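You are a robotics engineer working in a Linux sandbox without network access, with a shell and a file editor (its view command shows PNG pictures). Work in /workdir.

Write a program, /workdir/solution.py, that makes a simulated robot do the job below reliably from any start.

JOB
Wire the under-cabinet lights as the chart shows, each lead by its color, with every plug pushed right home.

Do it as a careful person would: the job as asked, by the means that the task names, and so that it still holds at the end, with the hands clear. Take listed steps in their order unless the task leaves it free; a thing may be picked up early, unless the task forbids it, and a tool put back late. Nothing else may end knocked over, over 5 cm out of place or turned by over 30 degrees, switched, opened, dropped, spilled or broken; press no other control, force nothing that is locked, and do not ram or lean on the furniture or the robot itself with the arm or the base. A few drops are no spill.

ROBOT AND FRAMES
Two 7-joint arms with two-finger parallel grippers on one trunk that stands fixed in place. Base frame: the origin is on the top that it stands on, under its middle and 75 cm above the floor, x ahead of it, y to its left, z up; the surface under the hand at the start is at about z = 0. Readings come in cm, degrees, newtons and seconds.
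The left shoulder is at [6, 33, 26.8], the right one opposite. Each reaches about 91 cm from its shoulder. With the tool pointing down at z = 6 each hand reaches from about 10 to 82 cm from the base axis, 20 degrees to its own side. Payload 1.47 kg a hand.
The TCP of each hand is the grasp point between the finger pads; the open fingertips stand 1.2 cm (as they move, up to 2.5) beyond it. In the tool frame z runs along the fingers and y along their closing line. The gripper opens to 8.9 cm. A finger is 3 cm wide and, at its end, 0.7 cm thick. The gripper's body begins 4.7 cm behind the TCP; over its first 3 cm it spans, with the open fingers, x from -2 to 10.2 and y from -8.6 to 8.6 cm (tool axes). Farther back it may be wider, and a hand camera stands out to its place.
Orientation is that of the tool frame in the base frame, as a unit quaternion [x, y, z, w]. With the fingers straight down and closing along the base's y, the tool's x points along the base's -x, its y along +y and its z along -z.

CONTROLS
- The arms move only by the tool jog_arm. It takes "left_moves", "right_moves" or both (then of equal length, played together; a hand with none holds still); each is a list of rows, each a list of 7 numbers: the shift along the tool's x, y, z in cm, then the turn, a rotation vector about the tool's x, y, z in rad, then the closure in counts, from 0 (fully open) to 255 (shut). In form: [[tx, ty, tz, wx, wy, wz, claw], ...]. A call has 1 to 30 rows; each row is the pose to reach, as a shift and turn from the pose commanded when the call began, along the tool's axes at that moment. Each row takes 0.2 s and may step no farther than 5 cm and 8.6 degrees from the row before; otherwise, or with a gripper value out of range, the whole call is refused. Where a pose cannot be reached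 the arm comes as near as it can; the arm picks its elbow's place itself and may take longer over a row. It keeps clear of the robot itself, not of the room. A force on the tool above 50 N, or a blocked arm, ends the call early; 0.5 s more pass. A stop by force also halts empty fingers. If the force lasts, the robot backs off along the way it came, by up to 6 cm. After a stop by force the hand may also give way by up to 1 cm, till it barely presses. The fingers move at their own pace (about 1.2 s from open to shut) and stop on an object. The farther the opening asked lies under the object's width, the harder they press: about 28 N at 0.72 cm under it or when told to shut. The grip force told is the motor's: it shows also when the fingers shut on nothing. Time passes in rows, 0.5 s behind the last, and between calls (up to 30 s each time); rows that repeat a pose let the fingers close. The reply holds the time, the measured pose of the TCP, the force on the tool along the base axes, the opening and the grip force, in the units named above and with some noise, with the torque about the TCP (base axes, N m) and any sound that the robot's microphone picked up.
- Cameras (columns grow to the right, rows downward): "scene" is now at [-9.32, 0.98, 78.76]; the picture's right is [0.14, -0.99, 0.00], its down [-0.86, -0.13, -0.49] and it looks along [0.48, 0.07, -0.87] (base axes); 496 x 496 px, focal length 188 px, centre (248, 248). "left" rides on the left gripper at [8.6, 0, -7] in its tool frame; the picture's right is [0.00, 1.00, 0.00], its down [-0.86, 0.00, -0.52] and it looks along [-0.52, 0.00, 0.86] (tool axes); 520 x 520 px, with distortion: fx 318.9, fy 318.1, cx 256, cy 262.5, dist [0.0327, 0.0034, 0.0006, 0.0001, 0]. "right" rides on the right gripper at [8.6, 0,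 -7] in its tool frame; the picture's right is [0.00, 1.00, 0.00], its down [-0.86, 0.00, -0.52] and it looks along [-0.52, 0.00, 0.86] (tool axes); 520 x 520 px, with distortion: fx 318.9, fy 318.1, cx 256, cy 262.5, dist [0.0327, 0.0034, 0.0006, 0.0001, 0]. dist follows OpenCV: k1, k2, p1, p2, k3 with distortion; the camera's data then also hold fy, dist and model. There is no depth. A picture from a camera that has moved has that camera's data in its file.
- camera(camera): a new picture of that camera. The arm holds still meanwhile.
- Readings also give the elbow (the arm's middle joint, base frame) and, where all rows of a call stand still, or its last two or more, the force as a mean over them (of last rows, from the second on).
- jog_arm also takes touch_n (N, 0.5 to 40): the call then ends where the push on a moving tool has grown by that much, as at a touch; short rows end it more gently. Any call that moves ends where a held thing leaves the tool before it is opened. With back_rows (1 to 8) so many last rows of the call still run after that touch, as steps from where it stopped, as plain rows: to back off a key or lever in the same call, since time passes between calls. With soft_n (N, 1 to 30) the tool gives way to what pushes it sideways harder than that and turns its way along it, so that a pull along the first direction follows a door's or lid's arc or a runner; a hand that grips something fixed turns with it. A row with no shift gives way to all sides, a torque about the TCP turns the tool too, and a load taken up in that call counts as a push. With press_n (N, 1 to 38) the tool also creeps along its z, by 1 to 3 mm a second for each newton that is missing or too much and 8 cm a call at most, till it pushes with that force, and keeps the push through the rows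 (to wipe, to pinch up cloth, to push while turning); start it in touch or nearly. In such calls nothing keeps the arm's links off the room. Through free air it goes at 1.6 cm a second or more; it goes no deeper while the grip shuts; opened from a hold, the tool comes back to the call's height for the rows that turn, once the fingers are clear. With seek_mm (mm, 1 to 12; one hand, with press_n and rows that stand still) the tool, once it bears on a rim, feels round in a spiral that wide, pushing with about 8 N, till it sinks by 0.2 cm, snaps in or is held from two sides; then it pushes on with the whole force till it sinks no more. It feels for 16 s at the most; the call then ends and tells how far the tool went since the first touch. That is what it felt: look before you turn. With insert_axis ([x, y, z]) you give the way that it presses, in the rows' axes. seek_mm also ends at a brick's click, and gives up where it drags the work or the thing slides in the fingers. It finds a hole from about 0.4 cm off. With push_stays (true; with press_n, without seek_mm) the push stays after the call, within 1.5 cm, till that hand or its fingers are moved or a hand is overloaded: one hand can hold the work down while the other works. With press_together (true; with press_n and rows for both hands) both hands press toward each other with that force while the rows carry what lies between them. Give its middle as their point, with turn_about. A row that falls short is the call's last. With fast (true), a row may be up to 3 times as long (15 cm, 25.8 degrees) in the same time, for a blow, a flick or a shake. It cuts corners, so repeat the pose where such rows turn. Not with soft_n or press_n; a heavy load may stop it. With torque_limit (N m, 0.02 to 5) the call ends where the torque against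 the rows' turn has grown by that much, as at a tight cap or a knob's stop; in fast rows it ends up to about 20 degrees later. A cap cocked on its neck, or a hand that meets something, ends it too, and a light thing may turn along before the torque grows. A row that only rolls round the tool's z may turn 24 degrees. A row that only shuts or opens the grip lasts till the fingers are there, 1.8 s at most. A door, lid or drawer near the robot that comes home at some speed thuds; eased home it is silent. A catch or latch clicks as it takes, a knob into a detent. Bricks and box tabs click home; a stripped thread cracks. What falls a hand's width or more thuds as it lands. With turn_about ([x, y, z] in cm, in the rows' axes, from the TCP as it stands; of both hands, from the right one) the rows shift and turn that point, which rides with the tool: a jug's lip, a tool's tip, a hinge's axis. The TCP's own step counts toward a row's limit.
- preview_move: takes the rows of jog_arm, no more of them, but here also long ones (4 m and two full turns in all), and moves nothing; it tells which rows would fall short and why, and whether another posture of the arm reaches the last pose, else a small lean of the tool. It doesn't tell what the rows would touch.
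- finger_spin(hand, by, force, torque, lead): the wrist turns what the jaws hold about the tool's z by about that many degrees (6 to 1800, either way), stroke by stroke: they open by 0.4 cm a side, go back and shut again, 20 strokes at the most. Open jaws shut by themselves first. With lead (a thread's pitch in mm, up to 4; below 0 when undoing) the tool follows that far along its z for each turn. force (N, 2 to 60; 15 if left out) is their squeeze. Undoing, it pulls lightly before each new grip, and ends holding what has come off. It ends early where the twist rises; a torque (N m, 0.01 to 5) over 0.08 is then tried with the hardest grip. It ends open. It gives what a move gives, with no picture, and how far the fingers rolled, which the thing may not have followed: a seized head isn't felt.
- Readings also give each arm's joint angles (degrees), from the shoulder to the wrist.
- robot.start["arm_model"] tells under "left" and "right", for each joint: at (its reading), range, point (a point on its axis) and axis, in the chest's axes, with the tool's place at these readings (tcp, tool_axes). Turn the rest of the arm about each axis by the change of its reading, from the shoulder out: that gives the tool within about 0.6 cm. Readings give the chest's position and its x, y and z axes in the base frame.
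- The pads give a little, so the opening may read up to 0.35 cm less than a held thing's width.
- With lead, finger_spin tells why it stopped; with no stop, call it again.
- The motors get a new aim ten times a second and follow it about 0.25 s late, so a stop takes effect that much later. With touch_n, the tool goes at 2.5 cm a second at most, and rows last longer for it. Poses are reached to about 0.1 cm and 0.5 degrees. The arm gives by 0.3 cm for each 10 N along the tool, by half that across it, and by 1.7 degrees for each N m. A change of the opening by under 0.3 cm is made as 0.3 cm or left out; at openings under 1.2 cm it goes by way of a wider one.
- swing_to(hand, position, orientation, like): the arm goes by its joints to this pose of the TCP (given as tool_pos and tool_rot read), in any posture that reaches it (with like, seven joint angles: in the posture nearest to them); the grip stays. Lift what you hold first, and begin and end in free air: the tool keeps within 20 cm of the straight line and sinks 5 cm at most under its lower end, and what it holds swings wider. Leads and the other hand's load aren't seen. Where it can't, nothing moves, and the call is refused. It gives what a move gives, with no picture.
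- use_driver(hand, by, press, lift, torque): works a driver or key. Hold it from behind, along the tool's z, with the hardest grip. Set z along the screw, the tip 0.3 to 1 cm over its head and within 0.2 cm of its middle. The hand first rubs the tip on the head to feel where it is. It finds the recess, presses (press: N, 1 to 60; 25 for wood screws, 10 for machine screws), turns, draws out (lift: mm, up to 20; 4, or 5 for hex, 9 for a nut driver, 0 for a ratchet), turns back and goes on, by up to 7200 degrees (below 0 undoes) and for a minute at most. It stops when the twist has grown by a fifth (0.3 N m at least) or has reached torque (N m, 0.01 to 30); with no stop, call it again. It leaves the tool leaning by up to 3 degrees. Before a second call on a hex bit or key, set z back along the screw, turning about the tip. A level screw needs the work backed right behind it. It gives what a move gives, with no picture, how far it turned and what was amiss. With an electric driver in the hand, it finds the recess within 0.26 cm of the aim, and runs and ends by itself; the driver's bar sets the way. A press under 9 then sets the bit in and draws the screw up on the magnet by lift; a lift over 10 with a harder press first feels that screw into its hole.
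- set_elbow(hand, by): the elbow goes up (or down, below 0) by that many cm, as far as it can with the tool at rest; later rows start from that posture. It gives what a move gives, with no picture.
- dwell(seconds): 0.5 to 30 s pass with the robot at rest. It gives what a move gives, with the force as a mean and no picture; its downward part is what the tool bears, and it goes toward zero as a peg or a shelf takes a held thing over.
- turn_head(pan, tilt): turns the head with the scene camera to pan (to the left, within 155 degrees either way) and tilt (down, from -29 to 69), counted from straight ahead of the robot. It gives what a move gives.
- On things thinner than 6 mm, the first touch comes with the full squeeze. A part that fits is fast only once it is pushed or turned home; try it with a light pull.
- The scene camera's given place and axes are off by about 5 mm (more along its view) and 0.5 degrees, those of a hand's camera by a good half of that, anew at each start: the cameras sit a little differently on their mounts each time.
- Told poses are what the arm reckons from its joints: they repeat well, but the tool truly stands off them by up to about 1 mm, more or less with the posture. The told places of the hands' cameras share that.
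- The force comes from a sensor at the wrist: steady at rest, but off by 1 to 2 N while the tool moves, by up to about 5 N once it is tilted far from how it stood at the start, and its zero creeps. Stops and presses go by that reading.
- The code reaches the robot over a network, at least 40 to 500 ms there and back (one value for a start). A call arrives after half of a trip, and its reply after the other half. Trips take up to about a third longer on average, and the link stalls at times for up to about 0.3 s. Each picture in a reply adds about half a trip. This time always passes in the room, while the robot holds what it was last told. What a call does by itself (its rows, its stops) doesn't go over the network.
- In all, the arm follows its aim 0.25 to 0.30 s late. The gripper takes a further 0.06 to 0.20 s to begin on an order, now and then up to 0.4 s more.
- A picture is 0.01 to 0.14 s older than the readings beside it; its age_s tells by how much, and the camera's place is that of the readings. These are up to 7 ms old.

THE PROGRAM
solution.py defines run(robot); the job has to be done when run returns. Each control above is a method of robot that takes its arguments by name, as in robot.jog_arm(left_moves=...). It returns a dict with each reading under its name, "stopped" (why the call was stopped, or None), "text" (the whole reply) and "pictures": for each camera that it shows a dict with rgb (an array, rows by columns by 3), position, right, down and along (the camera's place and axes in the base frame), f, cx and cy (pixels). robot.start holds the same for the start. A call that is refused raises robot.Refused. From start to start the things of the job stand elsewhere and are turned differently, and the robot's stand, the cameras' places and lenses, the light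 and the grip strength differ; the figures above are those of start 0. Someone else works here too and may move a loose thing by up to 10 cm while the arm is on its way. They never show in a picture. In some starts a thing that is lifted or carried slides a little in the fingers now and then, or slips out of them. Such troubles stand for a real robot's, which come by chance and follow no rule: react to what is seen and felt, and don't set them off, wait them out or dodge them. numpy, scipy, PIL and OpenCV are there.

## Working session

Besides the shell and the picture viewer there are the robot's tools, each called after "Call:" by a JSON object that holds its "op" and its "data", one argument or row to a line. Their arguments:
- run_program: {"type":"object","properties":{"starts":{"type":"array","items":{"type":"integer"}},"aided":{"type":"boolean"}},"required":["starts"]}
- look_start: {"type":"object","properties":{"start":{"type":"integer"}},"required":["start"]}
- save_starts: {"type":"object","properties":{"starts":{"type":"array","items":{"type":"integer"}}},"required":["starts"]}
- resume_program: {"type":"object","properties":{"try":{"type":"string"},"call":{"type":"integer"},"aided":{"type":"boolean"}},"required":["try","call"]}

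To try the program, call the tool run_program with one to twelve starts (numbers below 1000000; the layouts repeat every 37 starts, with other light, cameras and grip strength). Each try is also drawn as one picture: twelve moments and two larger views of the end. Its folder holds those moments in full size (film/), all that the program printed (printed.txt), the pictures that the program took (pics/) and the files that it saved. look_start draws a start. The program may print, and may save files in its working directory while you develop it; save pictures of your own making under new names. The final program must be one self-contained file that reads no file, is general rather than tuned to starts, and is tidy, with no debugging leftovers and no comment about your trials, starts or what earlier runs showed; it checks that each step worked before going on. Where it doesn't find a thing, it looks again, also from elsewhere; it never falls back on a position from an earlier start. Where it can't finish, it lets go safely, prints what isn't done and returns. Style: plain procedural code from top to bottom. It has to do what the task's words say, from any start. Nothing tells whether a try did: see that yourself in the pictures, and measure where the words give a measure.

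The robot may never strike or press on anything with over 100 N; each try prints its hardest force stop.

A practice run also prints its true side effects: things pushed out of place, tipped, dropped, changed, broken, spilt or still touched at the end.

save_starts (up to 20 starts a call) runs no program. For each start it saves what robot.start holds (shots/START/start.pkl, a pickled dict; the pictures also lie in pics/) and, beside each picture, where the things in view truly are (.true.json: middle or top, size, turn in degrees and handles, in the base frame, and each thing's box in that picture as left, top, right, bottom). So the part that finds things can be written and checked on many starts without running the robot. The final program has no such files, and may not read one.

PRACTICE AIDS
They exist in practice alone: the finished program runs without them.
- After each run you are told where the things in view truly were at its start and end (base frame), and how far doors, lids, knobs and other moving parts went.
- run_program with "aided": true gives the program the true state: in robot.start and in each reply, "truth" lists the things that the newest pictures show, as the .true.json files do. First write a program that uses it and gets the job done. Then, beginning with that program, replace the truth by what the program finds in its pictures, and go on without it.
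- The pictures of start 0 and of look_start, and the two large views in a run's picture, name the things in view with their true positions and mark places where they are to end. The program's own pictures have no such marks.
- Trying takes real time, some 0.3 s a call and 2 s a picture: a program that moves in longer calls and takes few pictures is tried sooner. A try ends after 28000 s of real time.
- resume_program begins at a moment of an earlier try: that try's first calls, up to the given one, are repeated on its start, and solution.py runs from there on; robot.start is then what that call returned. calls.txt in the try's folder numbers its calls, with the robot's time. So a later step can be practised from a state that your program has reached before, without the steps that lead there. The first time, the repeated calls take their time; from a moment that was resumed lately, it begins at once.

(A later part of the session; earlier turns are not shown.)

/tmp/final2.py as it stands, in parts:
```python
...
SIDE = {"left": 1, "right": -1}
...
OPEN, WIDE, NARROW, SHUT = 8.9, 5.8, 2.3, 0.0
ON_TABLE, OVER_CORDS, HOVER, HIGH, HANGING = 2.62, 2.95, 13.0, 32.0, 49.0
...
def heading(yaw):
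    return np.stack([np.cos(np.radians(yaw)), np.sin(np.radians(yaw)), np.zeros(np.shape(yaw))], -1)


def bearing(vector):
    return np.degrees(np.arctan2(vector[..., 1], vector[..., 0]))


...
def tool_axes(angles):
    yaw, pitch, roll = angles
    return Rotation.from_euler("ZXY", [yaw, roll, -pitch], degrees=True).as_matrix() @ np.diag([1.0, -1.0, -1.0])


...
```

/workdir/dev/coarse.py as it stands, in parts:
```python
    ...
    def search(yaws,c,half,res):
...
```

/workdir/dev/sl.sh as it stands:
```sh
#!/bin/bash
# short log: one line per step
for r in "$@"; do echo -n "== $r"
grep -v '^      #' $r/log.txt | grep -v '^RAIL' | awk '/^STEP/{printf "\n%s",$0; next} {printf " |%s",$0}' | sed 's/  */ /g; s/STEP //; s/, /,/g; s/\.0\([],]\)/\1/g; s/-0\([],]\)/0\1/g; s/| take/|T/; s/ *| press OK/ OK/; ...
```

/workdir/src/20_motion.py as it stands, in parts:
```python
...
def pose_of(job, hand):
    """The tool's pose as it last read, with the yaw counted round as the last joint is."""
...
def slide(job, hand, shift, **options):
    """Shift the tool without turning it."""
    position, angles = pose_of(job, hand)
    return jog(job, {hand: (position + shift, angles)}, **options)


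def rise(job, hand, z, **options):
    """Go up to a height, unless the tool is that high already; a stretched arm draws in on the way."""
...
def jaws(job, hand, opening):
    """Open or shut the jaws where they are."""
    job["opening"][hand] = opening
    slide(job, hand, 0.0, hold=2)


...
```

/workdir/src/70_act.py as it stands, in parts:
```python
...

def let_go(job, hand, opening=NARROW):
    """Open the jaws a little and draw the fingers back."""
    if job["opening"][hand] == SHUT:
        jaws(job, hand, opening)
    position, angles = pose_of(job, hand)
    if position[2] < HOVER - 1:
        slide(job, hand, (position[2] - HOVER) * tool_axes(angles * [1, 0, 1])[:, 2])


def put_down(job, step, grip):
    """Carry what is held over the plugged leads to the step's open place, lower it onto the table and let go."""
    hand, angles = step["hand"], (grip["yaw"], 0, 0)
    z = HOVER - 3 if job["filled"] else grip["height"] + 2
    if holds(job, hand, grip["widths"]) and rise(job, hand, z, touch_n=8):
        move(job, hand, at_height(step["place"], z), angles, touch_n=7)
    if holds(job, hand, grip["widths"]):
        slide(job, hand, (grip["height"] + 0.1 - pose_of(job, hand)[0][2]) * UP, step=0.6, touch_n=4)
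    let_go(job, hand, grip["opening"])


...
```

Call:
{"op": "run_program", "data": {
  "starts": [362324,103105,916806,658461,623644,486809,530249,78261,207064,229932,537705,259067],
  "aided": true
}}

```text
start 362324: the program ran to its end; ended at 1577 s after 567 calls; force stops 0; side effects: none; picture: runs/040_start362324/film.png
truly, at the start (base frame, cm): black lead middle [51.8, 15.0, 0.2]; black plug middle [72.6, 11.5, 0.6], turned -99.0 degrees; black plug middle [31.0, 18.4, 0.6], turned 81.0 degrees; yellow lead middle [43.9, 13.1, 0.2]; yellow plug middle [64.8, 10.1, 0.6], turned -98.0 degrees; yellow plug middle [23.0, 16.0, 0.6], turned 82.0 degrees; red lead middle [63.7, 6.5, 0.2]; red plug middle [84.7, 4.9, 0.6], turned -94.0 degrees; red plug middle [42.7, 8.1, 0.6], turned 86.0 degrees; green lead middle [49.7, 4.0, 0.2]; green plug middle [70.8, 3.1, 0.6], turned -92.0 degrees; green plug middle [28.7, 4.8, 0.6], turned 88.0 degrees; blue lead middle [60.0, -5.7, 0.2]; blue plug middle [81.0, -5.6, 0.6], turned -90.0 degrees; blue plug middle [38.9, -5.7, 0.6], turned 90.0 degrees; purple lead middle [49.9, -2.1, 0.2]
truly, at the end (base frame, cm): red lead middle [49.3, 3.4, 2.3]; red plug middle [45.6, -6.1, 4.2], turned -179.0 degrees; green lead middle [47.1, 1.0, 1.7]; green plug middle [41.9, -6.2, 4.2], turned 180.0 degrees; green plug middle [52.5, -6.1, 4.2], turned -105.0 degrees; blue lead middle [32.4, 4.4, 2.5]; blue plug middle [38.1, -6.1, 4.1], turned 179.0 degrees; blue plug middle [27.5, -6.1, 4.2], turned 180.0 degrees; purple lead middle [30.1, 3.3, 2.3]; purple plug middle [19.3, -6.1, 4.2], turned -178.0 degrees; purple plug middle [34.4, -6.0, 4.2], turned 177.0 degrees; wiring chart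 middle [58.4, -28.4, 13.3], turned 179.0 degrees
All twelve plugs are home as the chart shows.
steps 22 none 0 failed 3

start 103105: the program ran to its end; ended at 1619 s after 560 calls; force stops 0; side effects: none; picture: runs/040_start103105/film.png
truly, at the start (base frame, cm): black lead middle [47.9, 18.1, 0.2]; black plug middle [68.6, 14.1, 0.6], turned -101.0 degrees; black plug middle [27.2, 22.1, 0.6], turned 79.0 degrees; yellow lead middle [41.9, 8.5, 0.2]; yellow plug middle [63.0, 9.1, 0.6], turned -88.0 degrees; yellow plug middle [20.9, 7.9, 0.6], turned 92.0 degrees; red lead middle [52.6, 11.8, 0.2]; red plug middle [73.4, 9.0, 0.6], turned -98.0 degrees; red plug middle [31.7, 14.6, 0.6], turned 82.0 degrees; green lead middle [45.3, 3.4, 0.2]; green plug middle [66.4, 3.7, 0.6], turned -89.0 degrees; green plug middle [24.2, 3.0, 0.6], turned 91.0 degrees; blue lead middle [60.5, 1.3, 0.2]; blue plug middle [81.6, 1.2, 0.6], turned -90.0 degrees; blue plug middle [39.4, 1.5, 0.6], turned 90.0 degrees; purple lead middle [39.9, -1.2, 0.2]
truly, at the end (base frame, cm): red lead middle [52.9, 4.4, 1.7]; red plug middle [45.6, -6.2, 4.2], turned -180.0 degrees; red plug middle [59.7, -6.2, 4.2], turned 180.0 degrees; green lead middle [47.7, 4.4, 2.0]; green plug middle [52.5, -6.1, 4.3], turned -180.0 degrees; green plug middle [41.9, -6.2, 4.2], turned -180.0 degrees; blue lead middle [33.4, 4.7, 2.0]; blue plug middle [38.1, -6.2, 4.2], turned -180.0 degrees; blue plug middle [27.5, -6.2, 4.2], turned -180.0 degrees; purple lead middle [27.3, 4.2, 1.8]; purple plug middle [19.2, -6.2, 4.2], turned -179.0 degrees; purple plug middle [34.4, -6.1, 4.2], turned -180.0 degrees; wiring chart middle [60.0, -27.4, 13.3], turned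 -179.0 degrees
All twelve plugs are home as the chart shows.
steps 22 none 0 failed 2

start 916806: the program ran to its end; ended at 1511 s after 606 calls; force stops 0; side effects: none; picture: runs/040_start916806/film.png
truly, at the start (base frame, cm): black lead middle [51.8, 15.0, 0.2]; black plug middle [72.6, 11.5, 0.6], turned -99.0 degrees; black plug middle [31.0, 18.4, 0.6], turned 81.0 degrees; yellow lead middle [43.9, 13.1, 0.2]; yellow plug middle [64.8, 10.1, 0.6], turned -98.0 degrees; yellow plug middle [23.0, 16.0, 0.6], turned 82.0 degrees; red lead middle [63.7, 6.5, 0.2]; red plug middle [84.7, 4.9, 0.6], turned -94.0 degrees; red plug middle [42.7, 8.1, 0.6], turned 86.0 degrees; green lead middle [49.7, 4.0, 0.2]; green plug middle [70.8, 3.1, 0.6], turned -92.0 degrees; green plug middle [28.7, 4.8, 0.6], turned 88.0 degrees; blue lead middle [60.0, -5.7, 0.2]; blue plug middle [81.0, -5.6, 0.6], turned -90.0 degrees; blue plug middle [38.9, -5.7, 0.6], turned 90.0 degrees; purple lead middle [49.9, -2.1, 0.2]
truly, at the end (base frame, cm): red lead middle [53.2, 4.3, 1.6]; red plug middle [59.7, -6.1, 4.2], turned -180.0 degrees; red plug middle [45.6, -6.1, 4.1], turned -177.0 degrees; green lead middle [42.9, 1.8, 2.8]; green plug middle [41.9, -6.1, 4.3], turned -3.0 degrees; green plug middle [52.5, -6.1, 4.3], turned 3.0 degrees; blue lead middle [36.6, 3.4, 1.6]; blue plug middle [38.1, -6.1, 4.2], turned -74.0 degrees; blue plug middle [27.5, -6.1, 4.2], turned 153.0 degrees; purple lead middle [31.8, 1.7, 2.0]; purple plug middle [19.2, -6.2, 4.2], turned 180.0 degrees; purple plug middle [34.4, -6.2, 4.2], turned -180.0 degrees; wiring chart middle [58.4, -28.4, 13.3], turned 179.0 degrees
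All twelve plugs are home as the chart shows.
steps 25 none 0 failed 0

start 658461: the program ran to its end; ended at 1351 s after 539 calls; force stops 0; side effects: none; picture: runs/040_start658461/film.png
truly, at the start (base frame, cm): black lead middle [16.5, 20.8, 0.2]; black plug middle [16.5, -0.3, 0.6], turned 180.0 degrees; yellow lead middle [23.0, 2.8, 0.2]; yellow plug middle [18.1, 23.3, 0.6], turned 13.0 degrees; yellow plug middle [27.8, -17.7, 0.6], turned -167.0 degrees; red lead middle [26.0, 15.5, 0.2]; red plug middle [26.1, 36.6, 0.6], turned 0.0 degrees; red plug middle [25.8, -5.5, 0.6], turned 180.0 degrees; green lead middle [29.6, 15.5, 0.2]; green plug middle [30.0, 36.6, 0.6], turned -1.0 degrees; green plug middle [29.2, -5.5, 0.6], turned 179.0 degrees; blue lead middle [39.9, 24.0, 0.2]; blue plug middle [38.7, 45.1, 0.6], turned 3.0 degrees; blue plug middle [41.4, 3.0, 0.6], turned -175.0 degrees; purple lead middle [40.9, 1.1, 0.2]; purple plug middle [41.2, 22.1, 0.6], turned -1.0 degrees
truly, at the end (base frame, cm): black lead middle [30.5, 33.1, 2.1]; yellow lead middle [31.3, 38.9, 1.6]; red lead middle [31.4, 18.5, 2.3]; red plug middle [41.1, 10.6, 4.2], turned -90.0 degrees; green lead middle [30.5, 13.2, 1.8]; green plug middle [41.2, 6.9, 4.2], turned -90.0 degrees; green plug middle [41.2, 17.5, 4.2], turned -90.0 degrees; blue lead middle [30.5, -3.7, 2.1]; blue plug middle [41.2, -7.5, 4.2], turned 89.0 degrees; blue plug middle [41.2, 3.1, 4.2], turned 94.0 degrees; purple lead middle [30.7, -6.7, 2.5]; purple plug middle [41.2, -0.6, 4.2], turned 90.0 degrees; purple plug middle [41.2, -15.8, 4.1], turned -91.0 degrees; wiring chart middle [62.5, 15.4, 13.3], turned -89.0 degrees
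All twelve plugs are home as the chart shows.
steps 24 none 0 failed 0

start 623644: the program ran to its end; ended at 1511 s after 555 calls; force stops 0; side effects: none; picture: runs/040_start623644/film.png
truly, at the start (base frame, cm): black lead middle [16.5, 20.8, 0.2]; black plug middle [16.5, -0.3, 0.6], turned 180.0 degrees; yellow lead middle [23.0, 2.8, 0.2]; yellow plug middle [18.1, 23.3, 0.6], turned 13.0 degrees; yellow plug middle [27.8, -17.7, 0.6], turned -167.0 degrees; red lead middle [26.0, 15.5, 0.2]; red plug middle [25.8, -5.6, 0.6], turned 180.0 degrees; green lead middle [29.6, 15.5, 0.2]; green plug middle [30.0, 36.6, 0.6], turned -1.0 degrees; green plug middle [29.2, -5.6, 0.6], turned 179.0 degrees; blue lead middle [39.9, 24.0, 0.2]; blue plug middle [38.7, 45.1, 0.6], turned 3.0 degrees; blue plug middle [41.4, 3.0, 0.6], turned -175.0 degrees; purple lead middle [40.9, 1.1, 0.2]; purple plug middle [41.2, 22.1, 0.6], turned -1.0 degrees; purple plug middle [40.7, -20.0, 0.6], turned 179.0 degrees
truly, at the end (base frame, cm): black lead middle [30.3, 34.4, 1.8]; yellow lead middle [30.7, 40.3, 1.8]; red lead middle [30.7, 17.9, 1.9]; red plug middle [41.2, 10.6, 4.2], turned -90.0 degrees; green lead middle [31.1, 13.1, 2.1]; green plug middle [41.2, 6.9, 4.3], turned -92.0 degrees; green plug middle [41.2, 17.5, 4.2], turned -178.0 degrees; blue lead middle [30.7, -1.4, 1.9]; blue plug middle [41.2, -7.5, 4.2], turned -89.0 degrees; blue plug middle [41.2, 3.1, 4.2], turned -90.0 degrees; purple lead middle [31.3, -5.1, 2.7]; purple plug middle [41.2, -0.6, 4.1], turned -90.0 degrees; purple plug middle [41.1, -15.8, 4.2], turned -92.0 degrees; wiring chart middle [62.5, 15.4, 13.3], turned -89.0 degrees
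All twelve plugs are home as the chart shows.
steps 27 none 3 failed 1

start 486809: the program ran to its end; ended at 1403 s after 525 calls; force stops 0; side effects: none; picture: runs/040_start486809/film.png
truly, at the start (base frame, cm): black lead middle [24.6, 24.9, 0.2]; yellow lead middle [20.8, 2.5, 0.3]; yellow plug middle [16.3, -18.1, 0.6], turned 168.0 degrees; red lead middle [32.0, 12.6, 0.2]; green lead middle [30.0, -1.0, 0.3]; green plug middle [38.9, 17.3, 0.6], turned -43.0 degrees; blue lead middle [40.2, 12.9, 0.2]; blue plug middle [39.2, 33.9, 0.6], turned 3.0 degrees; blue plug middle [40.6, -8.2, 0.6], turned -178.0 degrees; purple lead middle [38.3, -2.1, 0.3]; purple plug middle [41.8, 18.5, 0.6], turned -1.0 degrees; purple plug middle [33.0, -22.5, 0.6], turned 170.0 degrees; wiring chart middle [64.0, 4.6, 13.3], turned -89.0 degrees
truly, at the end (base frame, cm): black lead middle [31.6, 24.4, 2.1]; black plug middle [41.2, 18.5, 4.2], turned -90.0 degrees; yellow lead middle [31.0, 28.6, 2.8]; yellow plug middle [41.2, 22.3, 4.2], turned -90.0 degrees; red lead middle [30.7, 6.7, 1.9]; red plug middle [41.2, 14.7, 4.2], turned -90.0 degrees; red plug middle [41.2, 0.6, 4.2], turned -90.0 degrees; green lead middle [30.4, 3.5, 2.2]; green plug middle [41.2, 7.5, 4.2], turned -90.0 degrees; green plug middle [41.2, -3.1, 4.2], turned -91.0 degrees; blue lead middle [31.0, -9.9, 2.3]; blue plug middle [41.2, -17.5, 4.2], turned -90.0 degrees; blue plug middle [41.2, -6.9, 4.3], turned -90.0 degrees; purple lead middle [30.8, -18.4, 2.0]; purple plug middle [41.2, -10.6, 4.2], turned -93.0 degrees; purple plug middle [41.2, -25.8, 4.2], turned 87.0 degrees
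All twelve plugs are home as the chart shows.
steps 23 none 0 failed 0

start 530249: the program ran to its end; ended at 1352 s after 477 calls; force stops 0; side effects: none; picture: runs/040_start530249/film.png
truly, at the start (base frame, cm): black lead middle [21.3, 15.8, 0.3]; black plug middle [23.9, 36.6, 0.6], turned 1.0 degrees; yellow lead middle [21.0, 5.6, 0.2]; red lead middle [35.7, 12.2, 0.3]; red plug middle [29.3, 32.3, 0.6], turned 15.0 degrees; red plug middle [40.5, -7.9, 0.6], turned 176.0 degrees; green lead middle [33.2, 7.1, 0.4]; green plug middle [37.5, 27.7, 0.6], turned -11.0 degrees; blue lead middle [31.3, -0.9, 0.2]; blue plug middle [34.1, 19.9, 0.6], turned -14.0 degrees; purple lead middle [39.4, -2.1, 0.2]; purple plug middle [40.8, 18.8, 0.6], turned 0.0 degrees; purple plug middle [37.2, -23.0, 0.6], turned 177.0 degrees; wiring chart middle [63.9, 2.8, 13.3], turned -92.0 degrees
truly, at the end (base frame, cm): black lead middle [31.5, 25.4, 1.9]; black plug middle [41.2, 18.5, 4.1], turned -90.0 degrees; yellow lead middle [31.4, 29.2, 2.4]; yellow plug middle [41.2, 22.3, 4.2], turned -90.0 degrees; red lead middle [31.4, 8.1, 2.2]; red plug middle [41.2, 0.6, 4.2], turned -90.0 degrees; red plug middle [41.2, 14.7, 4.2], turned -90.0 degrees; green lead middle [31.0, 2.3, 1.9]; green plug middle [41.2, 7.5, 4.2], turned -90.0 degrees; green plug middle [41.2, -3.1, 4.2], turned -90.0 degrees; blue lead middle [30.3, -12.8, 2.1]; blue plug middle [41.1, -17.5, 4.1], turned -91.0 degrees; blue plug middle [41.2, -6.9, 4.2], turned -90.0 degrees; purple lead middle [30.7, -17.4, 1.8]; purple plug middle [41.2, -10.6, 4.2], turned -90.0 degrees; purple plug middle [41.1, -25.8, 4.1], turned -91.0 degrees
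All twelve plugs are home as the chart shows.
steps 20 none 0 failed 1

start 78261: the program ran to its end; ended at 1549 s after 537 calls; force stops 0; side effects: none; picture: runs/040_start78261/film.png
truly, at the start (base frame, cm): black lead middle [22.5, 8.6, 0.2]; black plug middle [22.8, -12.5, 0.6], turned -179.0 degrees; yellow lead middle [19.1, -3.0, 0.2]; yellow plug middle [17.2, 18.0, 0.6], turned 5.0 degrees; yellow plug middle [21.1, -24.0, 0.6], turned -175.0 degrees; red lead middle [28.2, 1.2, 0.3]; red plug middle [27.5, -19.6, 0.6], turned -173.0 degrees; green lead middle [27.7, -4.9, 0.2]; green plug middle [23.2, 15.5, 0.6], turned 6.0 degrees; green plug middle [31.8, -25.5, 0.6], turned -170.0 degrees; blue lead middle [40.7, -3.0, 0.2]; blue plug middle [39.6, 18.1, 0.6], turned 3.0 degrees; blue plug middle [41.7, -24.0, 0.6], turned -177.0 degrees; purple lead middle [35.2, -5.1, 0.2]; purple plug middle [32.0, 15.7, 0.6], turned 9.0 degrees; purple plug middle [38.3, -25.9, 0.6], turned -171.0 degrees
truly, at the end (base frame, cm): black lead middle [30.4, 14.4, 1.8]; black plug middle [41.2, 8.4, 4.2], turned -89.0 degrees; yellow lead middle [30.8, 20.1, 1.9]; yellow plug middle [41.2, 12.2, 4.2], turned -88.0 degrees; red lead middle [30.7, -2.8, 2.0]; red plug middle [41.2, -9.4, 4.2], turned -88.0 degrees; red plug middle [41.2, 4.7, 4.2], turned -90.0 degrees; green lead middle [30.5, -6.8, 1.9]; green plug middle [41.2, -2.5, 4.2], turned 90.0 degrees; green plug middle [41.2, -13.1, 4.2], turned -87.0 degrees; blue lead middle [33.9, -24.1, 2.7]; blue plug middle [41.2, -27.5, 4.2], turned 90.0 degrees; blue plug middle [41.2, -16.9, 4.2], turned -91.0 degrees; purple lead middle [30.9, -27.2, 1.8]; purple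 plug middle [41.1, -35.8, 4.2], turned -90.0 degrees; purple plug middle [41.2, -20.6, 4.2], turned -90.0 degrees
All twelve plugs are home as the chart shows.
steps 24 none 0 failed 0

start 207064: the program ran to its end; ended at 1126 s after 445 calls; force stops 0; side effects: none; picture: runs/040_start207064/film.png
truly, at the start (base frame, cm): black lead middle [20.5, 1.4, 0.2]; black plug middle [24.0, 22.2, 0.6], turned -9.0 degrees; black plug middle [17.1, -19.4, 0.6], turned 171.0 degrees; yellow lead middle [27.8, -25.4, 0.2]; yellow plug middle [23.6, -4.8, 0.6], turned 12.0 degrees; red lead middle [39.5, 2.2, 0.6]; red plug middle [38.2, 23.1, 0.6], turned -5.0 degrees; red plug middle [40.5, -18.6, 0.6], turned 171.0 degrees; green lead middle [30.2, -5.0, 0.2]; green plug middle [30.4, 16.1, 0.6], turned -1.0 degrees; green plug middle [30.0, -26.0, 0.6], turned 179.0 degrees; blue lead middle [37.9, -5.4, 0.3]; blue plug middle [41.2, 15.4, 0.6], turned -9.0 degrees; blue plug middle [34.7, -26.2, 0.6], turned 172.0 degrees; purple lead middle [40.1, -8.6, 0.2]; purple plug middle [35.6, 11.8, 0.6], turned 14.0 degrees
truly, at the end (base frame, cm): black lead middle [30.4, 9.0, 1.7]; black plug middle [41.2, 14.5, 4.1], turned -91.0 degrees; black plug middle [41.1, 3.5, 4.1], turned -89.0 degrees; yellow lead middle [30.8, 15.6, 1.7]; yellow plug middle [41.2, 7.3, 4.2], turned -90.0 degrees; yellow plug middle [41.2, 23.5, 4.2], turned -90.0 degrees; red lead middle [31.9, -10.0, 2.7]; red plug middle [41.2, -14.4, 4.2], turned -92.0 degrees; red plug middle [41.2, -0.3, 4.2], turned 90.0 degrees; green lead middle [30.4, -12.8, 2.2]; green plug middle [41.2, -18.1, 4.2], turned -90.0 degrees; blue lead middle [30.3, -27.2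, 1.9]; blue plug middle [41.2, -21.9, 4.2], turned -90.0 degrees; blue plug middle [41.2, -32.5, 4.2], turned -90.0 degrees; purple lead middle [30.9, -33.8, 2.8]; purple plug middle [41.2, -25.6, 4.2], turned -90.0 degrees
All twelve plugs are home as the chart shows.
steps 20 none 0 failed 1

start 229932: the program ran to its end; ended at 1078 s after 387 calls; force stops 0; side effects: none; picture: runs/040_start229932/film.png
truly, at the start (base frame, cm): black lead middle [16.6, -4.2, 0.2]; black plug middle [12.9, 16.6, 0.6], turned 10.0 degrees; yellow lead middle [25.3, -14.1, 0.2]; yellow plug middle [24.2, 6.9, 0.6], turned 3.0 degrees; red lead middle [26.4, 0.5, 0.2]; red plug middle [25.8, 21.6, 0.6], turned 2.0 degrees; green lead middle [30.5, -10.2, 0.2]; green plug middle [30.2, 10.9, 0.6], turned 1.0 degrees; green plug middle [31.3, -31.1, 0.6], turned 175.0 degrees; blue lead middle [35.5, 5.4, 0.2]; blue plug middle [31.6, 26.1, 0.6], turned 9.0 degrees; blue plug middle [39.2, -15.3, 0.6], turned -172.0 degrees; purple lead middle [32.8, -6.5, 0.5]; purple plug middle [38.4, 13.7, 0.6], turned -10.0 degrees; wiring chart middle [63.3, -1.6, 13.3], turned -91.0 degrees
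truly, at the end (base frame, cm): black lead middle [30.4, 14.8, 1.7]; black plug middle [41.2, 8.5, 4.1], turned -89.0 degrees; yellow lead middle [30.8, 20.5, 1.6]; yellow plug middle [41.1, 12.3, 4.1], turned -89.0 degrees; red lead middle [30.4, -2.7, 2.3]; red plug middle [41.2, -9.4, 4.2], turned -90.0 degrees; red plug middle [41.2, 4.6, 4.2], turned -88.0 degrees; green lead middle [30.4, -7.3, 1.8]; green plug middle [41.2, -13.1, 4.2], turned -90.0 degrees; green plug middle [41.2, -2.5, 4.2], turned -90.0 degrees; blue lead middle [33.3, -18.0, 2.5]; blue plug middle [41.2, -16.9, 4.2], turned -90.0 degrees; blue plug middle [41.2, -27.5, 4.2], turned -90.0 degrees; purple lead middle [30.8, -27.2, 1.8]; purple plug middle [41.2, -35.8, 4.2], turned -90.0 degrees; purple plug middle [41.2, -20.6, 4.2], turned -90.0 degrees
All twelve plugs are home as the chart shows.
steps 16 none 0 failed 0

start 537705: the program ran to its end; ended at 1209 s after 458 calls; force stops 0; side effects: none; picture: runs/040_start537705/film.png
truly, at the start (base frame, cm): black lead middle [16.7, 5.4, 0.2]; black plug middle [11.5, 25.8, 0.6], turned 14.0 degrees; black plug middle [21.9, -15.0, 0.6], turned -166.0 degrees; yellow lead middle [27.6, -15.2, 0.2]; yellow plug middle [24.7, 5.7, 0.6], turned 8.0 degrees; yellow plug middle [30.6, -36.1, 0.6], turned -172.0 degrees; red lead middle [30.0, 1.4, 0.2]; red plug middle [30.5, 22.4, 0.6], turned -1.0 degrees; red plug middle [29.6, -19.7, 0.6], turned 179.0 degrees; green lead middle [40.1, 1.2, 0.2]; green plug middle [41.0, 22.3, 0.6], turned -2.0 degrees; green plug middle [39.3, -19.9, 0.6], turned 178.0 degrees; blue lead middle [36.0, 13.7, 0.2]; blue plug middle [37.8, 34.7, 0.6], turned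 -5.0 degrees; blue plug middle [34.1, -7.3, 0.6], turned 175.0 degrees; purple lead middle [35.6, -6.0, 0.2]
truly, at the end (base frame, cm): black lead middle [30.4, 19.4, 1.9]; black plug middle [41.2, 13.5, 4.2], turned -90.0 degrees; black plug middle [41.2, 24.5, 4.2], turned -90.0 degrees; yellow lead middle [31.0, 25.4, 2.0]; yellow plug middle [41.1, 17.3, 4.3], turned 81.0 degrees; yellow plug middle [41.2, 33.5, 4.2], turned 91.0 degrees; red lead middle [30.6, 2.4, 2.0]; red plug middle [41.2, -4.4, 4.2], turned -90.0 degrees; red plug middle [41.2, 9.7, 4.2], turned -90.0 degrees; green lead middle [30.4, -1.7, 1.7]; green plug middle [41.1, -8.1, 4.2], turned -90.0 degrees; green plug middle [41.2, 2.5, 4.1], turned -90.0 degrees; blue lead middle [30.5, -16.3, 2.2]; blue plug middle [41.1, -22.5, 4.2], turned -90.0 degrees; blue plug middle [41.1, -11.9, 4.2], turned -90.0 degrees; purple lead middle [30.8, -23.0, 2.7]
All twelve plugs are home as the chart shows.
steps 20 none 0 failed 0

start 259067: the program ran to its end; ended at 1111 s after 407 calls; force stops 0; side effects: none; picture: runs/040_start259067/film.png
truly, at the start (base frame, cm): black lead middle [18.7, -8.0, 0.2]; yellow lead middle [19.9, -9.4, 0.3]; yellow plug middle [23.4, 11.4, 0.6], turned -10.0 degrees; yellow plug middle [15.3, -29.9, 0.6], turned 165.0 degrees; red lead middle [26.8, 9.4, 0.3]; red plug middle [30.6, -11.3, 0.7], turned -162.0 degrees; green lead middle [29.0, -7.9, 0.2]; green plug middle [30.8, 13.1, 0.6], turned -5.0 degrees; green plug middle [27.2, -28.9, 0.6], turned 175.0 degrees; blue lead middle [38.2, 6.2, 0.2]; blue plug middle [35.7, 27.2, 0.6], turned 7.0 degrees; blue plug middle [40.6, -14.7, 0.6], turned -173.0 degrees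; purple lead middle [36.4, -15.9, 0.2]; purple plug middle [31.2, 4.1, 0.6], turned 27.0 degrees; purple plug middle [37.1, -36.9, 0.6], turned 179.0 degrees; wiring chart middle [62.0, 6.7, 13.3], turned -92.0 degrees
truly, at the end (base frame, cm): black lead middle [30.5, 13.7, 1.7]; black plug middle [41.2, 8.5, 4.2], turned -89.0 degrees; yellow lead middle [30.9, 20.7, 1.7]; yellow plug middle [41.2, 12.3, 4.2], turned -92.0 degrees; red lead middle [30.6, -2.9, 2.0]; red plug middle [41.2, -9.4, 4.2], turned -90.0 degrees; red plug middle [41.2, 4.7, 4.3], turned -91.0 degrees; green lead middle [30.8, -5.7, 1.9]; green plug middle [41.2, -2.5, 4.2], turned -90.0 degrees; green plug middle [41.1, -13.1, 4.2], turned -90.0 degrees; blue lead middle [34.4, -17.5, 2.7]; blue plug middle [41.1, -16.9, 4.2], turned -90.0 degrees; blue plug middle [41.2, -27.5, 4.2], turned -90.0 degrees; purple lead middle [30.7, -27.6, 2.1]; purple plug middle [41.1, -20.6, 4.3], turned -89.0 degrees; purple plug middle [41.2, -35.8, 4.2], turned -90.0 degrees
All twelve plugs are home as the chart shows.
steps 17 none 0 failed 0
```

```bash
cd /workdir; cat > dev/near.py <<'E'
import glob,re,sys
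for f in sorted(sum([glob.glob('runs/%s_*/log.txt'%a) for a in sys.argv[1:]],[])):
    low=[];short=[];misc=[]
    for l in open(f):
        m=re.search(r'# (\d+) ([\d.]+) (\w+) (\w) \[(.*?)\] F .* J \[(.*?)\]',l)
        if m:
            J=[int(x) for x in m.group(6).split(',')]; p=[round(float(x)) for x in m.group(5).split(',')]
            low.append((J[3],int(m.group(1)),m.group(4),p))
            if 'out of reach' in l or 'short' in l: short.append(int(m.group(1)))
        elif re.search('HEARD|GONE|REFUSED|lay_out F|STOP.*(left the tool|50|block)',l): misc.append(re.sub(r'\s+',' ',l)[:60].strip())
        elif l.startswith('RAIL'): misc.append(re.sub(r'[a-z\': ]','',l[l.rindex('{'):].strip()))
    print(f.split('/')[1][9:],'j4',str(min(low)).replace(' ',''),'short',short,*misc,'checks',sum(' check ' in l for l in open(f)))
E
python dev/near.py 040; dev/sl.sh runs/040_start362324 | grep 'purple\|check' | cut -c1-400
```

```text
103105 j4 (44,269,'r',[82,-3,6]) short [] {19,23} HEARD pop 313 HEARD pop 337 HEARD pop 377 GONE {7} checks 2
207064 j4 (60,148,'r',[32,11,49]) short [] {27,24} STOP 80 (right hand): the held thing left the tool; checks 2
229932 j4 (58,303,'l',[18,-14,49]) short [] {30,26} checks 2
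259067 j4 (65,65,'l',[33,-17,49]) short [] {31,28} HEARD pop 63 checks 2
362324 j4 (44,386,'r',[82,-2,6]) short [] {19,27} lay_out FAILED HEARD pop 223 checks 2
486809 j4 (54,396,'r',[24,34,14]) short [] {28,31} HEARD pop 294 STOP 339 (right hand): the held thing left the tool; HEARD pop, thud 361 GONE {1} HEARD pop 377 checks 2
530249 j4 (55,172,'r',[30,32,14]) short [] {31,29} HEARD pop 108 HEARD pop 132 checks 2
537705 j4 (57,81,'l',[32,-8,49]) short [] {29,30} HEARD pop 79 checks 2
623644 j4 (61,78,'r',[27,15,49]) short [] {30,28} lay_out FAILED HEARD pop 239 checks 2
658461 j4 (62,77,'r',[27,15,49]) short [] {27,32} HEARD pop, thud 282 GONE {9} checks 2
78261 j4 (63,154,'r',[32,15,49]) short [] {34,31} HEARD pop 219 GONE {10} HEARD pop 237 checks 2
916806 j4 (45,241,'r',[82,-2,6]) short [] {20,30} HEARD pop 383 GONE {3} checks 3
81 p22 purple cord r [34,-1] 0 -> [17,7] |T 2.65 0.3 
118 p30 purple side l [52,0] -12 -> 11 L[43,21] |T 2.6 OK | @ [-3,7] 18
148 p37 purple side l [40,27] 66 -> 9 |T 2.58 OK
522 p109 check [1,3,6] [[8,11],[3,3,3],[3,-7,5,7,3],[5,1,2,5]] | seated 1 1.18 | shove 0.08 | seated 3 1.18 | shove 0.09 | seated 6 1.18 | shove 0.22
566 p115 check [] [[7,9],[3,4,6],[4,6,6,6,2],[9,3,5,8]]
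```

```bash
cd /workdir; show(){ echo "== $1"; grep '^      #\|^STEP' runs/040_start$1/log.txt | awk -v a=$2 -v b=$3 '($1=="STEP" && $2>=a-22 && $2<=b) || ($2>=a && $2<=b)' | grep -v picture | sed 's/J \[[^]]*\]//; s/^ *//; s/jog_a //; s/  */ /g; s/, /,/g; s/stopped in row.*as much as/TOUCH/' | cut -c1-120; }; show 103105 375 378; show 486809 358 362; show 658461 279 283; show 78261 216 220; show 916806 380 384
```

```text
== 103105
STEP 354 p75 green cord r [16.0,15.0] 341 -> [27.0,19.0]
STEP 370 p78 green seated l [42.0,-5.0] -90 -> 7 land [60.0,25.0]
# 375 1092.8 l [41.91,-5.23,6.15] F [-0.1,-0.4,1.1] w 2.4 {'touch_n': 5} 
# 376 1094.7 l [41.88,-5.24,6.21] F [-0.8,-1.0,1.7] w 1.2 
# 377 1096.6 l [41.86,-2.16,6.26] F [0.3,-0.9,0.7] w 1.2 {'touch_n': 25} ['heard: pop']
# 378 1099.1 l [41.97,-2.22,9.97] F [0.2,-0.5,0.5] w 1.2 {'touch_n': 6} 
== 486809
STEP 348 p80 yellow side r [24.0,22.0] 76 -> [19.0,15.0]
# 358 981.2 r [23.02,20.35,3.17] F [-0.6,0.2,0.5] w 1.19 {'touch_n': 4} 
# 359 982.7 r [23.02,20.36,3.19] F [-0.8,0.1,0.7] w 2.41 
# 360 984.0 r [23.38,20.25,13.05] F [4.3,2.5,-2.7] w 2.48 
# 361 986.0 r [22.98,20.27,26.05] F [-0.8,-0.1,0.3] w 2.41 ['heard: pop,thud']
# 362 989.1 l [33.38,26.06,31.98] F [0.3,0.0,-0.3] w 8.88 
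# 362 989.1 r [33.37,-13.84,32.14] F [-0.9,0.1,0.5] w 8.88 
== 658461
STEP 269 p62 red side l [26.0,-5.0] -94 -> 4 land [21.0,-5.0]
# 279 714.1 l [22.27,-8.14,3.13] F [1.0,0.2,-0.1] w 1.25 {'touch_n': 4} 
# 280 715.7 l [22.23,-8.07,3.11] F [0.0,0.4,-0.2] w 2.45 
# 281 716.9 l [22.48,-7.93,12.92] F [5.5,1.2,-2.7] w 2.52 
# 282 718.3 l [22.16,-8.1,25.97] F [0.0,0.4,-0.5] w 2.45 ['heard: pop,thud']
# 283 723.0 l [33.49,35.95,32.3] F [0.1,0.2,-0.1] w 8.88 
# 283 723.0 r [33.37,-4.0,31.97] F [0.0,0.1,0.2] w 8.88 
== 78261
STEP 206 p49 green side r [32.0,-24.0] -83 -> 7 land [30.0,21.0]
# 216 629.9 r [32.76,-36.17,3.08] F [2.2,3.3,2.4] w 1.19 {'touch_n': 4} 
# 217 631.6 r [32.7,-36.24,3.06] F [0.9,2.2,1.7] w 2.4 
# 218 633.1 r [32.65,-35.97,12.67] F [4.6,9.1,-4.7] w 2.48 
# 219 634.8 r [32.62,-36.15,26.15] F [0.5,0.8,1.3] w 2.4 ['heard: pop']
# 220 638.5 l [33.3,16.12,32.04] F [-0.3,0.0,0.2] w 8.88 
# 220 638.5 r [33.47,-23.99,31.92] F [0.9,0.7,1.1] w 8.83 
== 916806
STEP 369 p78 green cord l [65.0,5.0] 356 -> [47.0,24.0]
# 380 1025.3 l [60.77,9.63,3.02] F [0.5,-1.8,0.3] w 0.28 {'touch_n': 4} TOUCH was asked; the commanded pose now l 
# 381 1027.1 l [60.77,9.7,3.09] F [0.7,-2.1,0.1] w 2.35 
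# 382 1028.3 l [60.57,9.22,12.73] F [3.2,-8.3,-5.7] w 2.48 
# 383 1029.9 l [60.78,9.72,26.28] F [-0.6,0.3,-0.6] w 2.4 ['heard: pop']
# 384 1033.5 l [65.54,4.32,32.01] F [-0.4,0.3,-0.7] w 8.88 
# 384 1033.5 r [31.12,1.54,32.0] F [0.6,-0.1,0.3] w 8.88 
```

```bash
cd /workdir; cat > solution.py <<'E'
import cv2, numpy as np
def run(robot):
    print(robot.start["left_tool_pos"], robot.start["left_wrist_force"], robot.start["left_tool_rot"])
    ims = [robot.camera(camera="left")["pictures"]["left"]["rgb"]]
    for k in range(3):
        r = robot.jog_arm(left_moves=[[0, 0, -1.1 * i, 0, 0, 0, 186] for i in (1, 2, 3, 3, 3)])
        print(r["left_tool_pos"], r["left_wrist_force"], r["left_grip_width"])
        ims.append(robot.camera(camera="left")["pictures"]["left"]["rgb"])
    cv2.imwrite("seq.png", np.hstack([i[150:, 90:430] for i in ims])[..., ::-1])
E
```

```text
(no output)
```

Call:
{"op": "resume_program", "data": {
  "try": "040_start658461",
  "call": 280
}}

```text
start 658461: the program ran to its end; ended at 721 s after 7 calls; force stops 0; side effects: led purple lead is still touched; picture: runs/041_start658461/film.png
truly, at the start (base frame, cm): black lead middle [16.5, 20.8, 0.2]; black plug middle [16.5, -0.3, 0.6], turned 180.0 degrees; yellow lead middle [23.0, 2.8, 0.2]; yellow plug middle [18.1, 23.3, 0.6], turned 13.0 degrees; yellow plug middle [27.8, -17.7, 0.6], turned -167.0 degrees; red lead middle [26.0, 15.5, 0.2]; red plug middle [26.1, 36.6, 0.6], turned 0.0 degrees; red plug middle [25.8, -5.5, 0.6], turned 180.0 degrees; green lead middle [29.6, 15.5, 0.2]; green plug middle [30.0, 36.6, 0.6], turned -1.0 degrees; green plug middle [29.2, -5.5, 0.6], turned 179.0 degrees; blue lead middle [39.9, 24.0, 0.2]; blue plug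 middle [38.7, 45.1, 0.6], turned 3.0 degrees; blue plug middle [41.4, 3.0, 0.6], turned -175.0 degrees; purple lead middle [40.9, 1.1, 0.2]; purple plug middle [41.2, 22.1, 0.6], turned -1.0 degrees
truly, at the end (base frame, cm): black lead middle [16.5, 20.8, 0.2]; black plug middle [16.5, -0.3, 0.6], turned 180.0 degrees; yellow lead middle [31.3, 39.0, 1.6]; red lead middle [24.4, 11.9, 0.2]; red plug middle [25.7, 32.9, 0.6], turned 0.0 degrees; red plug middle [22.4, -9.0, 0.6], turned 177.0 degrees; green lead middle [30.4, 12.9, 1.9]; green plug middle [41.2, 6.9, 4.2], turned -91.0 degrees; blue lead middle [19.5, -0.4, 0.6]; blue plug middle [36.1, 1.4, 0.6], turned 67.0 degrees; blue plug middle [13.5, -16.3, 0.6], turned -10.0 degrees; purple lead middle [30.9, -8.0, 7.7]; purple plug middle [41.1, -0.8, 4.4], turned -74.0 degrees
[22.21, -8.09, 3.12] [0.0, 0.4, -0.2] [-0.69, 0.724, 0.0, -0.004]
[22.2, -8.11, 6.41] [0.1, 0.2, -0.1] 2.45
[22.21, -8.11, 9.65] [0.5, 0.5, -0.3] 2.45
[22.48, -7.97, 12.93] [5.2, 1.2, -2.8] 2.52
```

View /workdir/runs/041_start658461/seq.png

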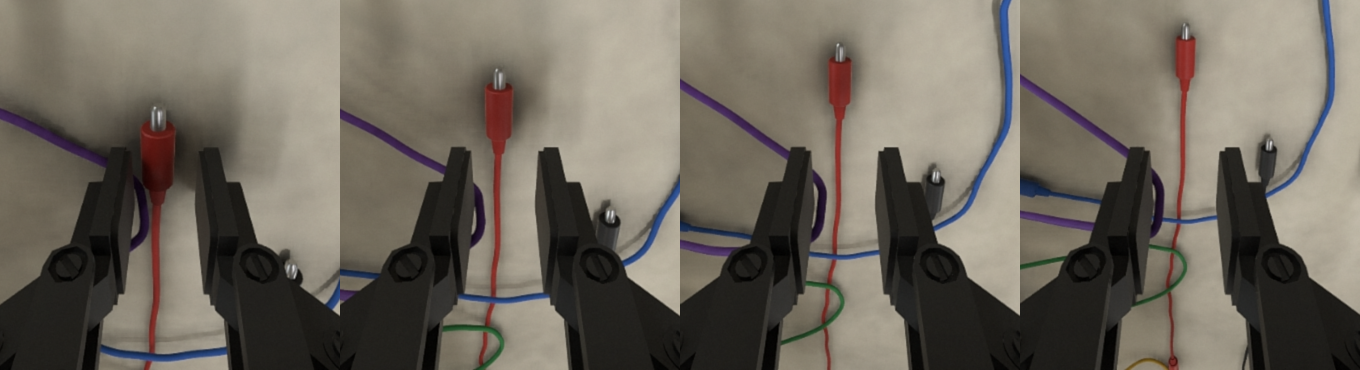

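```bash
cd /workdir; cat > solution.py <<'E'
import cv2, numpy as np
def run(robot):
    h = min(("left", "right"), key=lambda h: robot.start[h + "_tool_pos"][2])
    z = robot.start[h + "_tool_pos"][2]
    ims = []
    for to, claw, n in ((9, 186, 2), (9, 0, 3), (13, 0, 2), (18, 0, 2), (26, 0, 3)):
        r = robot.jog_arm(**{h + "_moves": [[0, 0, (z - to) * (i + 1) / n, 0, 0, 0, claw] for i in range(n)]})
        z = to
        print(to, r[h + "_wrist_force"], r[h + "_grip_width"], [l for l in r["text"].split("\n") if l.startswith("heard")], end=" | ")
        if to < 14:
            ims.append(robot.camera(camera=h)["pictures"][h]["rgb"])
    cv2.imwrite("seq.png", np.hstack([i[150::2, ::2] for i in ims])[..., ::-1])
E
```

```text
(no output)
```

Call:
{"op": "resume_program", "data": {
  "try": "040_start658461",
  "call": 280
}}

```text
start 658461: the program ran to its end; ended at 722 s after 8 calls; force stops 0; side effects: none; picture: runs/042_start658461/film.png
truly, at the start (base frame, cm): black lead middle [16.5, 20.8, 0.2]; black plug middle [16.5, -0.3, 0.6], turned 180.0 degrees; yellow lead middle [23.0, 2.8, 0.2]; yellow plug middle [18.1, 23.3, 0.6], turned 13.0 degrees; yellow plug middle [27.8, -17.7, 0.6], turned -167.0 degrees; red lead middle [26.0, 15.5, 0.2]; red plug middle [26.1, 36.6, 0.6], turned 0.0 degrees; red plug middle [25.8, -5.5, 0.6], turned 180.0 degrees; green lead middle [29.6, 15.5, 0.2]; green plug middle [30.0, 36.6, 0.6], turned -1.0 degrees; green plug middle [29.2, -5.5, 0.6], turned 179.0 degrees; blue lead middle [39.9, 24.0, 0.2]; blue plug middle [38.7, 45.1, 0.6], turned 3.0 degrees; blue plug middle [41.4, 3.0, 0.6], turned -175.0 degrees; purple lead middle [40.9, 1.1, 0.2]; purple plug middle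 [41.2, 22.1, 0.6], turned -1.0 degrees
truly, at the end (base frame, cm): black lead middle [16.5, 20.8, 0.2]; black plug middle [16.5, -0.3, 0.6], turned 180.0 degrees; yellow lead middle [31.3, 39.0, 1.6]; red lead middle [24.4, 11.9, 0.2]; red plug middle [25.7, 32.9, 0.6], turned 0.0 degrees; red plug middle [22.4, -9.0, 0.6], turned 177.0 degrees; green lead middle [30.4, 12.9, 1.9]; green plug middle [41.2, 6.9, 4.2], turned -91.0 degrees; green plug middle [41.2, 17.5, 4.2], turned -90.0 degrees; blue lead middle [19.5, -0.4, 0.6]; blue plug middle [36.1, 1.4, 0.6], turned 67.0 degrees; blue plug middle [13.5, -16.3, 0.6], turned -10.0 degrees; purple lead middle [31.1, -7.7, 2.8]; purple plug middle [41.1, -0.7, 4.2], turned -86.0 degrees
9 [0.3, 0.4, -0.4] 2.45 [] | 9 [0.0, 0.1, 0.0] 8.88 [] | 13 [0.1, 0.1, 0.0] 8.88 [] | 18 [0.1, 0.2, -0.6] 8.88 [] | 26 [0.2, 0.1, -0.3] 8.88 [] |
```

Call:
{"op": "resume_program", "data": {
  "try": "040_start78261",
  "call": 217
}}

```text
start 78261: the program ran to its end; ended at 642 s after 8 calls; force stops 0; side effects: none; picture: runs/043_start78261/film.png
truly, at the start (base frame, cm): black lead middle [22.5, 8.6, 0.2]; black plug middle [22.8, -12.5, 0.6], turned -179.0 degrees; yellow lead middle [19.1, -3.0, 0.2]; yellow plug middle [17.2, 18.0, 0.6], turned 5.0 degrees; yellow plug middle [21.1, -24.0, 0.6], turned -175.0 degrees; red lead middle [28.2, 1.2, 0.3]; red plug middle [27.5, -19.6, 0.6], turned -173.0 degrees; green lead middle [27.7, -4.9, 0.2]; green plug middle [23.2, 15.5, 0.6], turned 6.0 degrees; green plug middle [31.8, -25.5, 0.6], turned -170.0 degrees; blue lead middle [40.7, -3.0, 0.2]; blue plug middle [39.6, 18.1, 0.6], turned 3.0 degrees; blue plug middle [41.7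, -24.0, 0.6], turned -177.0 degrees; purple lead middle [35.2, -5.1, 0.2]; purple plug middle [32.0, 15.7, 0.6], turned 9.0 degrees; purple plug middle [38.3, -25.9, 0.6], turned -171.0 degrees
truly, at the end (base frame, cm): black lead middle [22.5, 8.6, 0.2]; black plug middle [22.3, 29.7, 0.6], turned 1.0 degrees; black plug middle [22.8, -12.5, 0.6], turned -179.0 degrees; yellow lead middle [19.1, -3.0, 0.2]; yellow plug middle [17.2, 18.0, 0.6], turned 5.0 degrees; yellow plug middle [21.1, -24.0, 0.6], turned -175.0 degrees; red lead middle [25.7, 0.5, 0.4]; red plug middle [24.2, 21.3, 0.6], turned 9.0 degrees; red plug middle [22.2, -20.0, 0.6], turned 163.0 degrees; green lead middle [29.1, -16.2, 0.4]; green plug middle [24.4, 4.3, 0.6], turned 15.0 degrees; green plug middle [31.9, -37.1, 0.8], turned -165.0 degrees; blue lead middle [26.9, -24.5, 1.6]; blue plug middle [31.0, -31.7, 1.1], turned -149.0 degrees; blue plug middle [41.1, -17.0, 4.2], turned -86.0 degrees; purple lead middle [30.9, -28.0, 1.6]
9 [2.1, 3.3, 0.1] 2.4 [] | 9 [0.8, 0.7, 0.9] 8.83 [] | 13 [0.9, 3.6, -1.5] 8.8 [] | 18 [1.1, 0.7, 1.0] 8.83 ['heard: pop'] | 26 [0.8, 0.5, 0.6] 8.83 [] |
```

Call:
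{"op": "resume_program", "data": {
  "try": "040_start486809",
  "call": 359
}}

```text
start 486809: the program ran to its end; ended at 990 s after 8 calls; force stops 0; side effects: none; picture: runs/044_start486809/film.png
truly, at the start (base frame, cm): black lead middle [24.6, 24.9, 0.2]; yellow lead middle [20.8, 2.5, 0.3]; yellow plug middle [16.3, -18.1, 0.6], turned 168.0 degrees; red lead middle [32.0, 12.6, 0.2]; green lead middle [30.0, -1.0, 0.3]; green plug middle [38.9, 17.3, 0.6], turned -43.0 degrees; blue lead middle [40.2, 12.9, 0.2]; blue plug middle [39.2, 33.9, 0.6], turned 3.0 degrees; blue plug middle [40.6, -8.2, 0.6], turned -178.0 degrees; purple lead middle [38.3, -2.1, 0.3]; purple plug middle [41.8, 18.5, 0.6], turned -1.0 degrees; purple plug middle [33.0, -22.5, 0.6], turned 170.0 degrees; wiring chart middle [64.0, 4.6, 13.3], turned -89.0 degrees
truly, at the end (base frame, cm): black lead middle [30.4, 22.6, 3.1]; black plug middle [41.2, 18.5, 4.2], turned -90.0 degrees; yellow lead middle [19.0, 0.6, 0.2]; yellow plug middle [23.0, 21.2, 0.6], turned -16.0 degrees; yellow plug middle [16.3, -20.3, 0.6], turned 170.0 degrees; red lead middle [30.7, 7.8, 1.9]; red plug middle [41.2, 14.7, 4.2], turned -90.0 degrees; red plug middle [41.2, 0.6, 4.2], turned -90.0 degrees; green lead middle [30.4, 3.8, 2.2]; green plug middle [41.2, 7.5, 4.2], turned -90.0 degrees; green plug middle [41.2, -3.1, 4.2], turned -91.0 degrees; blue lead middle [31.0, -9.9, 2.3]; blue plug middle [41.2, -17.5, 4.2], turned -90.0 degrees; blue plug middle [41.2, -6.9, 4.3], turned -90.0 degrees; purple lead middle [30.8, -18.4, 2.0]; purple plug middle [41.2, -10.6, 4.2], turned -93.0 degrees
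9 [-0.4, 0.4, -0.1] 2.41 [] | 9 [-0.9, -0.1, 0.3] 8.84 [] | 13 [-1.1, 0.2, 0.0] 8.84 [] | 18 [-0.8, -0.3, 0.2] 8.84 [] | 26 [-1.0, -0.2, -0.2] 8.84 [] |
```

Call:
{"op": "resume_program", "data": {
  "try": "040_start916806",
  "call": 381
}}

```text
start 916806: the program ran to its end; ended at 1035 s after 8 calls; force stops 0; side effects: none; picture: runs/045_start916806/film.png
truly, at the start (base frame, cm): black lead middle [51.8, 15.0, 0.2]; black plug middle [72.6, 11.5, 0.6], turned -99.0 degrees; black plug middle [31.0, 18.4, 0.6], turned 81.0 degrees; yellow lead middle [43.9, 13.1, 0.2]; yellow plug middle [64.8, 10.1, 0.6], turned -98.0 degrees; yellow plug middle [23.0, 16.0, 0.6], turned 82.0 degrees; red lead middle [63.7, 6.5, 0.2]; red plug middle [84.7, 4.9, 0.6], turned -94.0 degrees; red plug middle [42.7, 8.1, 0.6], turned 86.0 degrees; green lead middle [49.7, 4.0, 0.2]; green plug middle [70.8, 3.1, 0.6], turned -92.0 degrees; green plug middle [28.7, 4.8, 0.6], turned 88.0 degrees; blue lead middle [60.0, -5.7, 0.2]; blue plug middle [81.0, -5.6, 0.6], turned -90.0 degrees; blue plug middle [38.9, -5.7, 0.6], turned 90.0 degrees; purple lead middle [49.9, -2.1, 0.2]
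truly, at the end (base frame, cm): black lead middle [65.9, 4.3, 2.3]; yellow lead middle [75.1, 4.0, 2.0]; red lead middle [53.0, 4.5, 2.0]; red plug middle [59.7, -6.1, 4.2], turned -179.0 degrees; red plug middle [45.6, -6.1, 4.3], turned 178.0 degrees; green lead middle [58.9, 7.4, 0.8]; green plug middle [40.4, 5.0, 0.8], turned -101.0 degrees; blue lead middle [36.8, 3.3, 1.6]; blue plug middle [38.1, -6.1, 4.2], turned -72.0 degrees; blue plug middle [27.5, -6.1, 4.2], turned 152.0 degrees; purple lead middle [31.9, 2.0, 2.2]; purple plug middle [19.3, -6.1, 4.2], turned 178.0 degrees; purple plug middle [34.5, -6.0, 4.2], turned 178.0 degrees; wiring chart middle [58.4, -28.4, 13.3], turned 179.0 degrees
9 [0.9, -3.7, -2.0] 2.45 [] | 9 [-0.5, 0.3, -0.5] 8.88 [] | 13 [-0.1, 0.0, -0.5] 8.88 [] | 18 [-0.8, 0.1, -0.6] 8.88 [] | 26 [-0.6, 0.1, -0.3] 8.88 [] |
```

```bash
cd /workdir; python - <<'E'
p='src/70_act.py'
s=open(p).read()
old=s[s.index('def let_go'):s.index('def put_down')]
new='''def let_go(job, hand, opening=NARROW):
    """Open the jaws a little, draw the fingers back and rise.

    On the way the jaws open wide and the hand gives to a pull, so that a cord that clings to a finger drops off.
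    """
    if job["opening"][hand] == SHUT:
        jaws(job, hand, opening)
    position, angles = pose_of(job, hand)
    if position[2] < HOVER - 4:
        slide(job, hand, -6.5 * tool_axes(angles * [1, 0, 1])[:, 2])
    jaws(job, hand, OPEN)
    for _ in range(4):
        slack = np.array(job["reading"][hand + "_wrist_force"])
        if rise(job, hand, HIGH - 6, touch_n=3) or not job["reading"]["stopped"]:
            break
        slide(job, hand, 4.0 * heading(bearing(job["reading"][hand + "_wrist_force"] - slack)), touch_n=6)


'''
s=s.replace(old,new)
open(p,'w').write(s)
E
cat src/*.py > solution.py; cat >> solution.py <<'E'

_jog = jog
def jog(job, goals, **k):
    ok = _jog(job, goals, **k); r = job["reading"]
    for h in goals: print(r[h + "_tool_pos"], r[h + "_wrist_force"], bool(r["stopped"]), [l for l in r["text"].split("\n") if l.startswith("heard")], end=" | ")
    return ok
def run(robot):
    job = {"robot": robot, "reading": robot.start, "opening": {hand: NARROW for hand in SIDE},
           "errors": {hand: np.zeros(9) for hand in SIDE}}
    let_go(job, min(SIDE, key=lambda h: robot.start[h + "_tool_pos"][2]))
E
```

```text
(no output)
```

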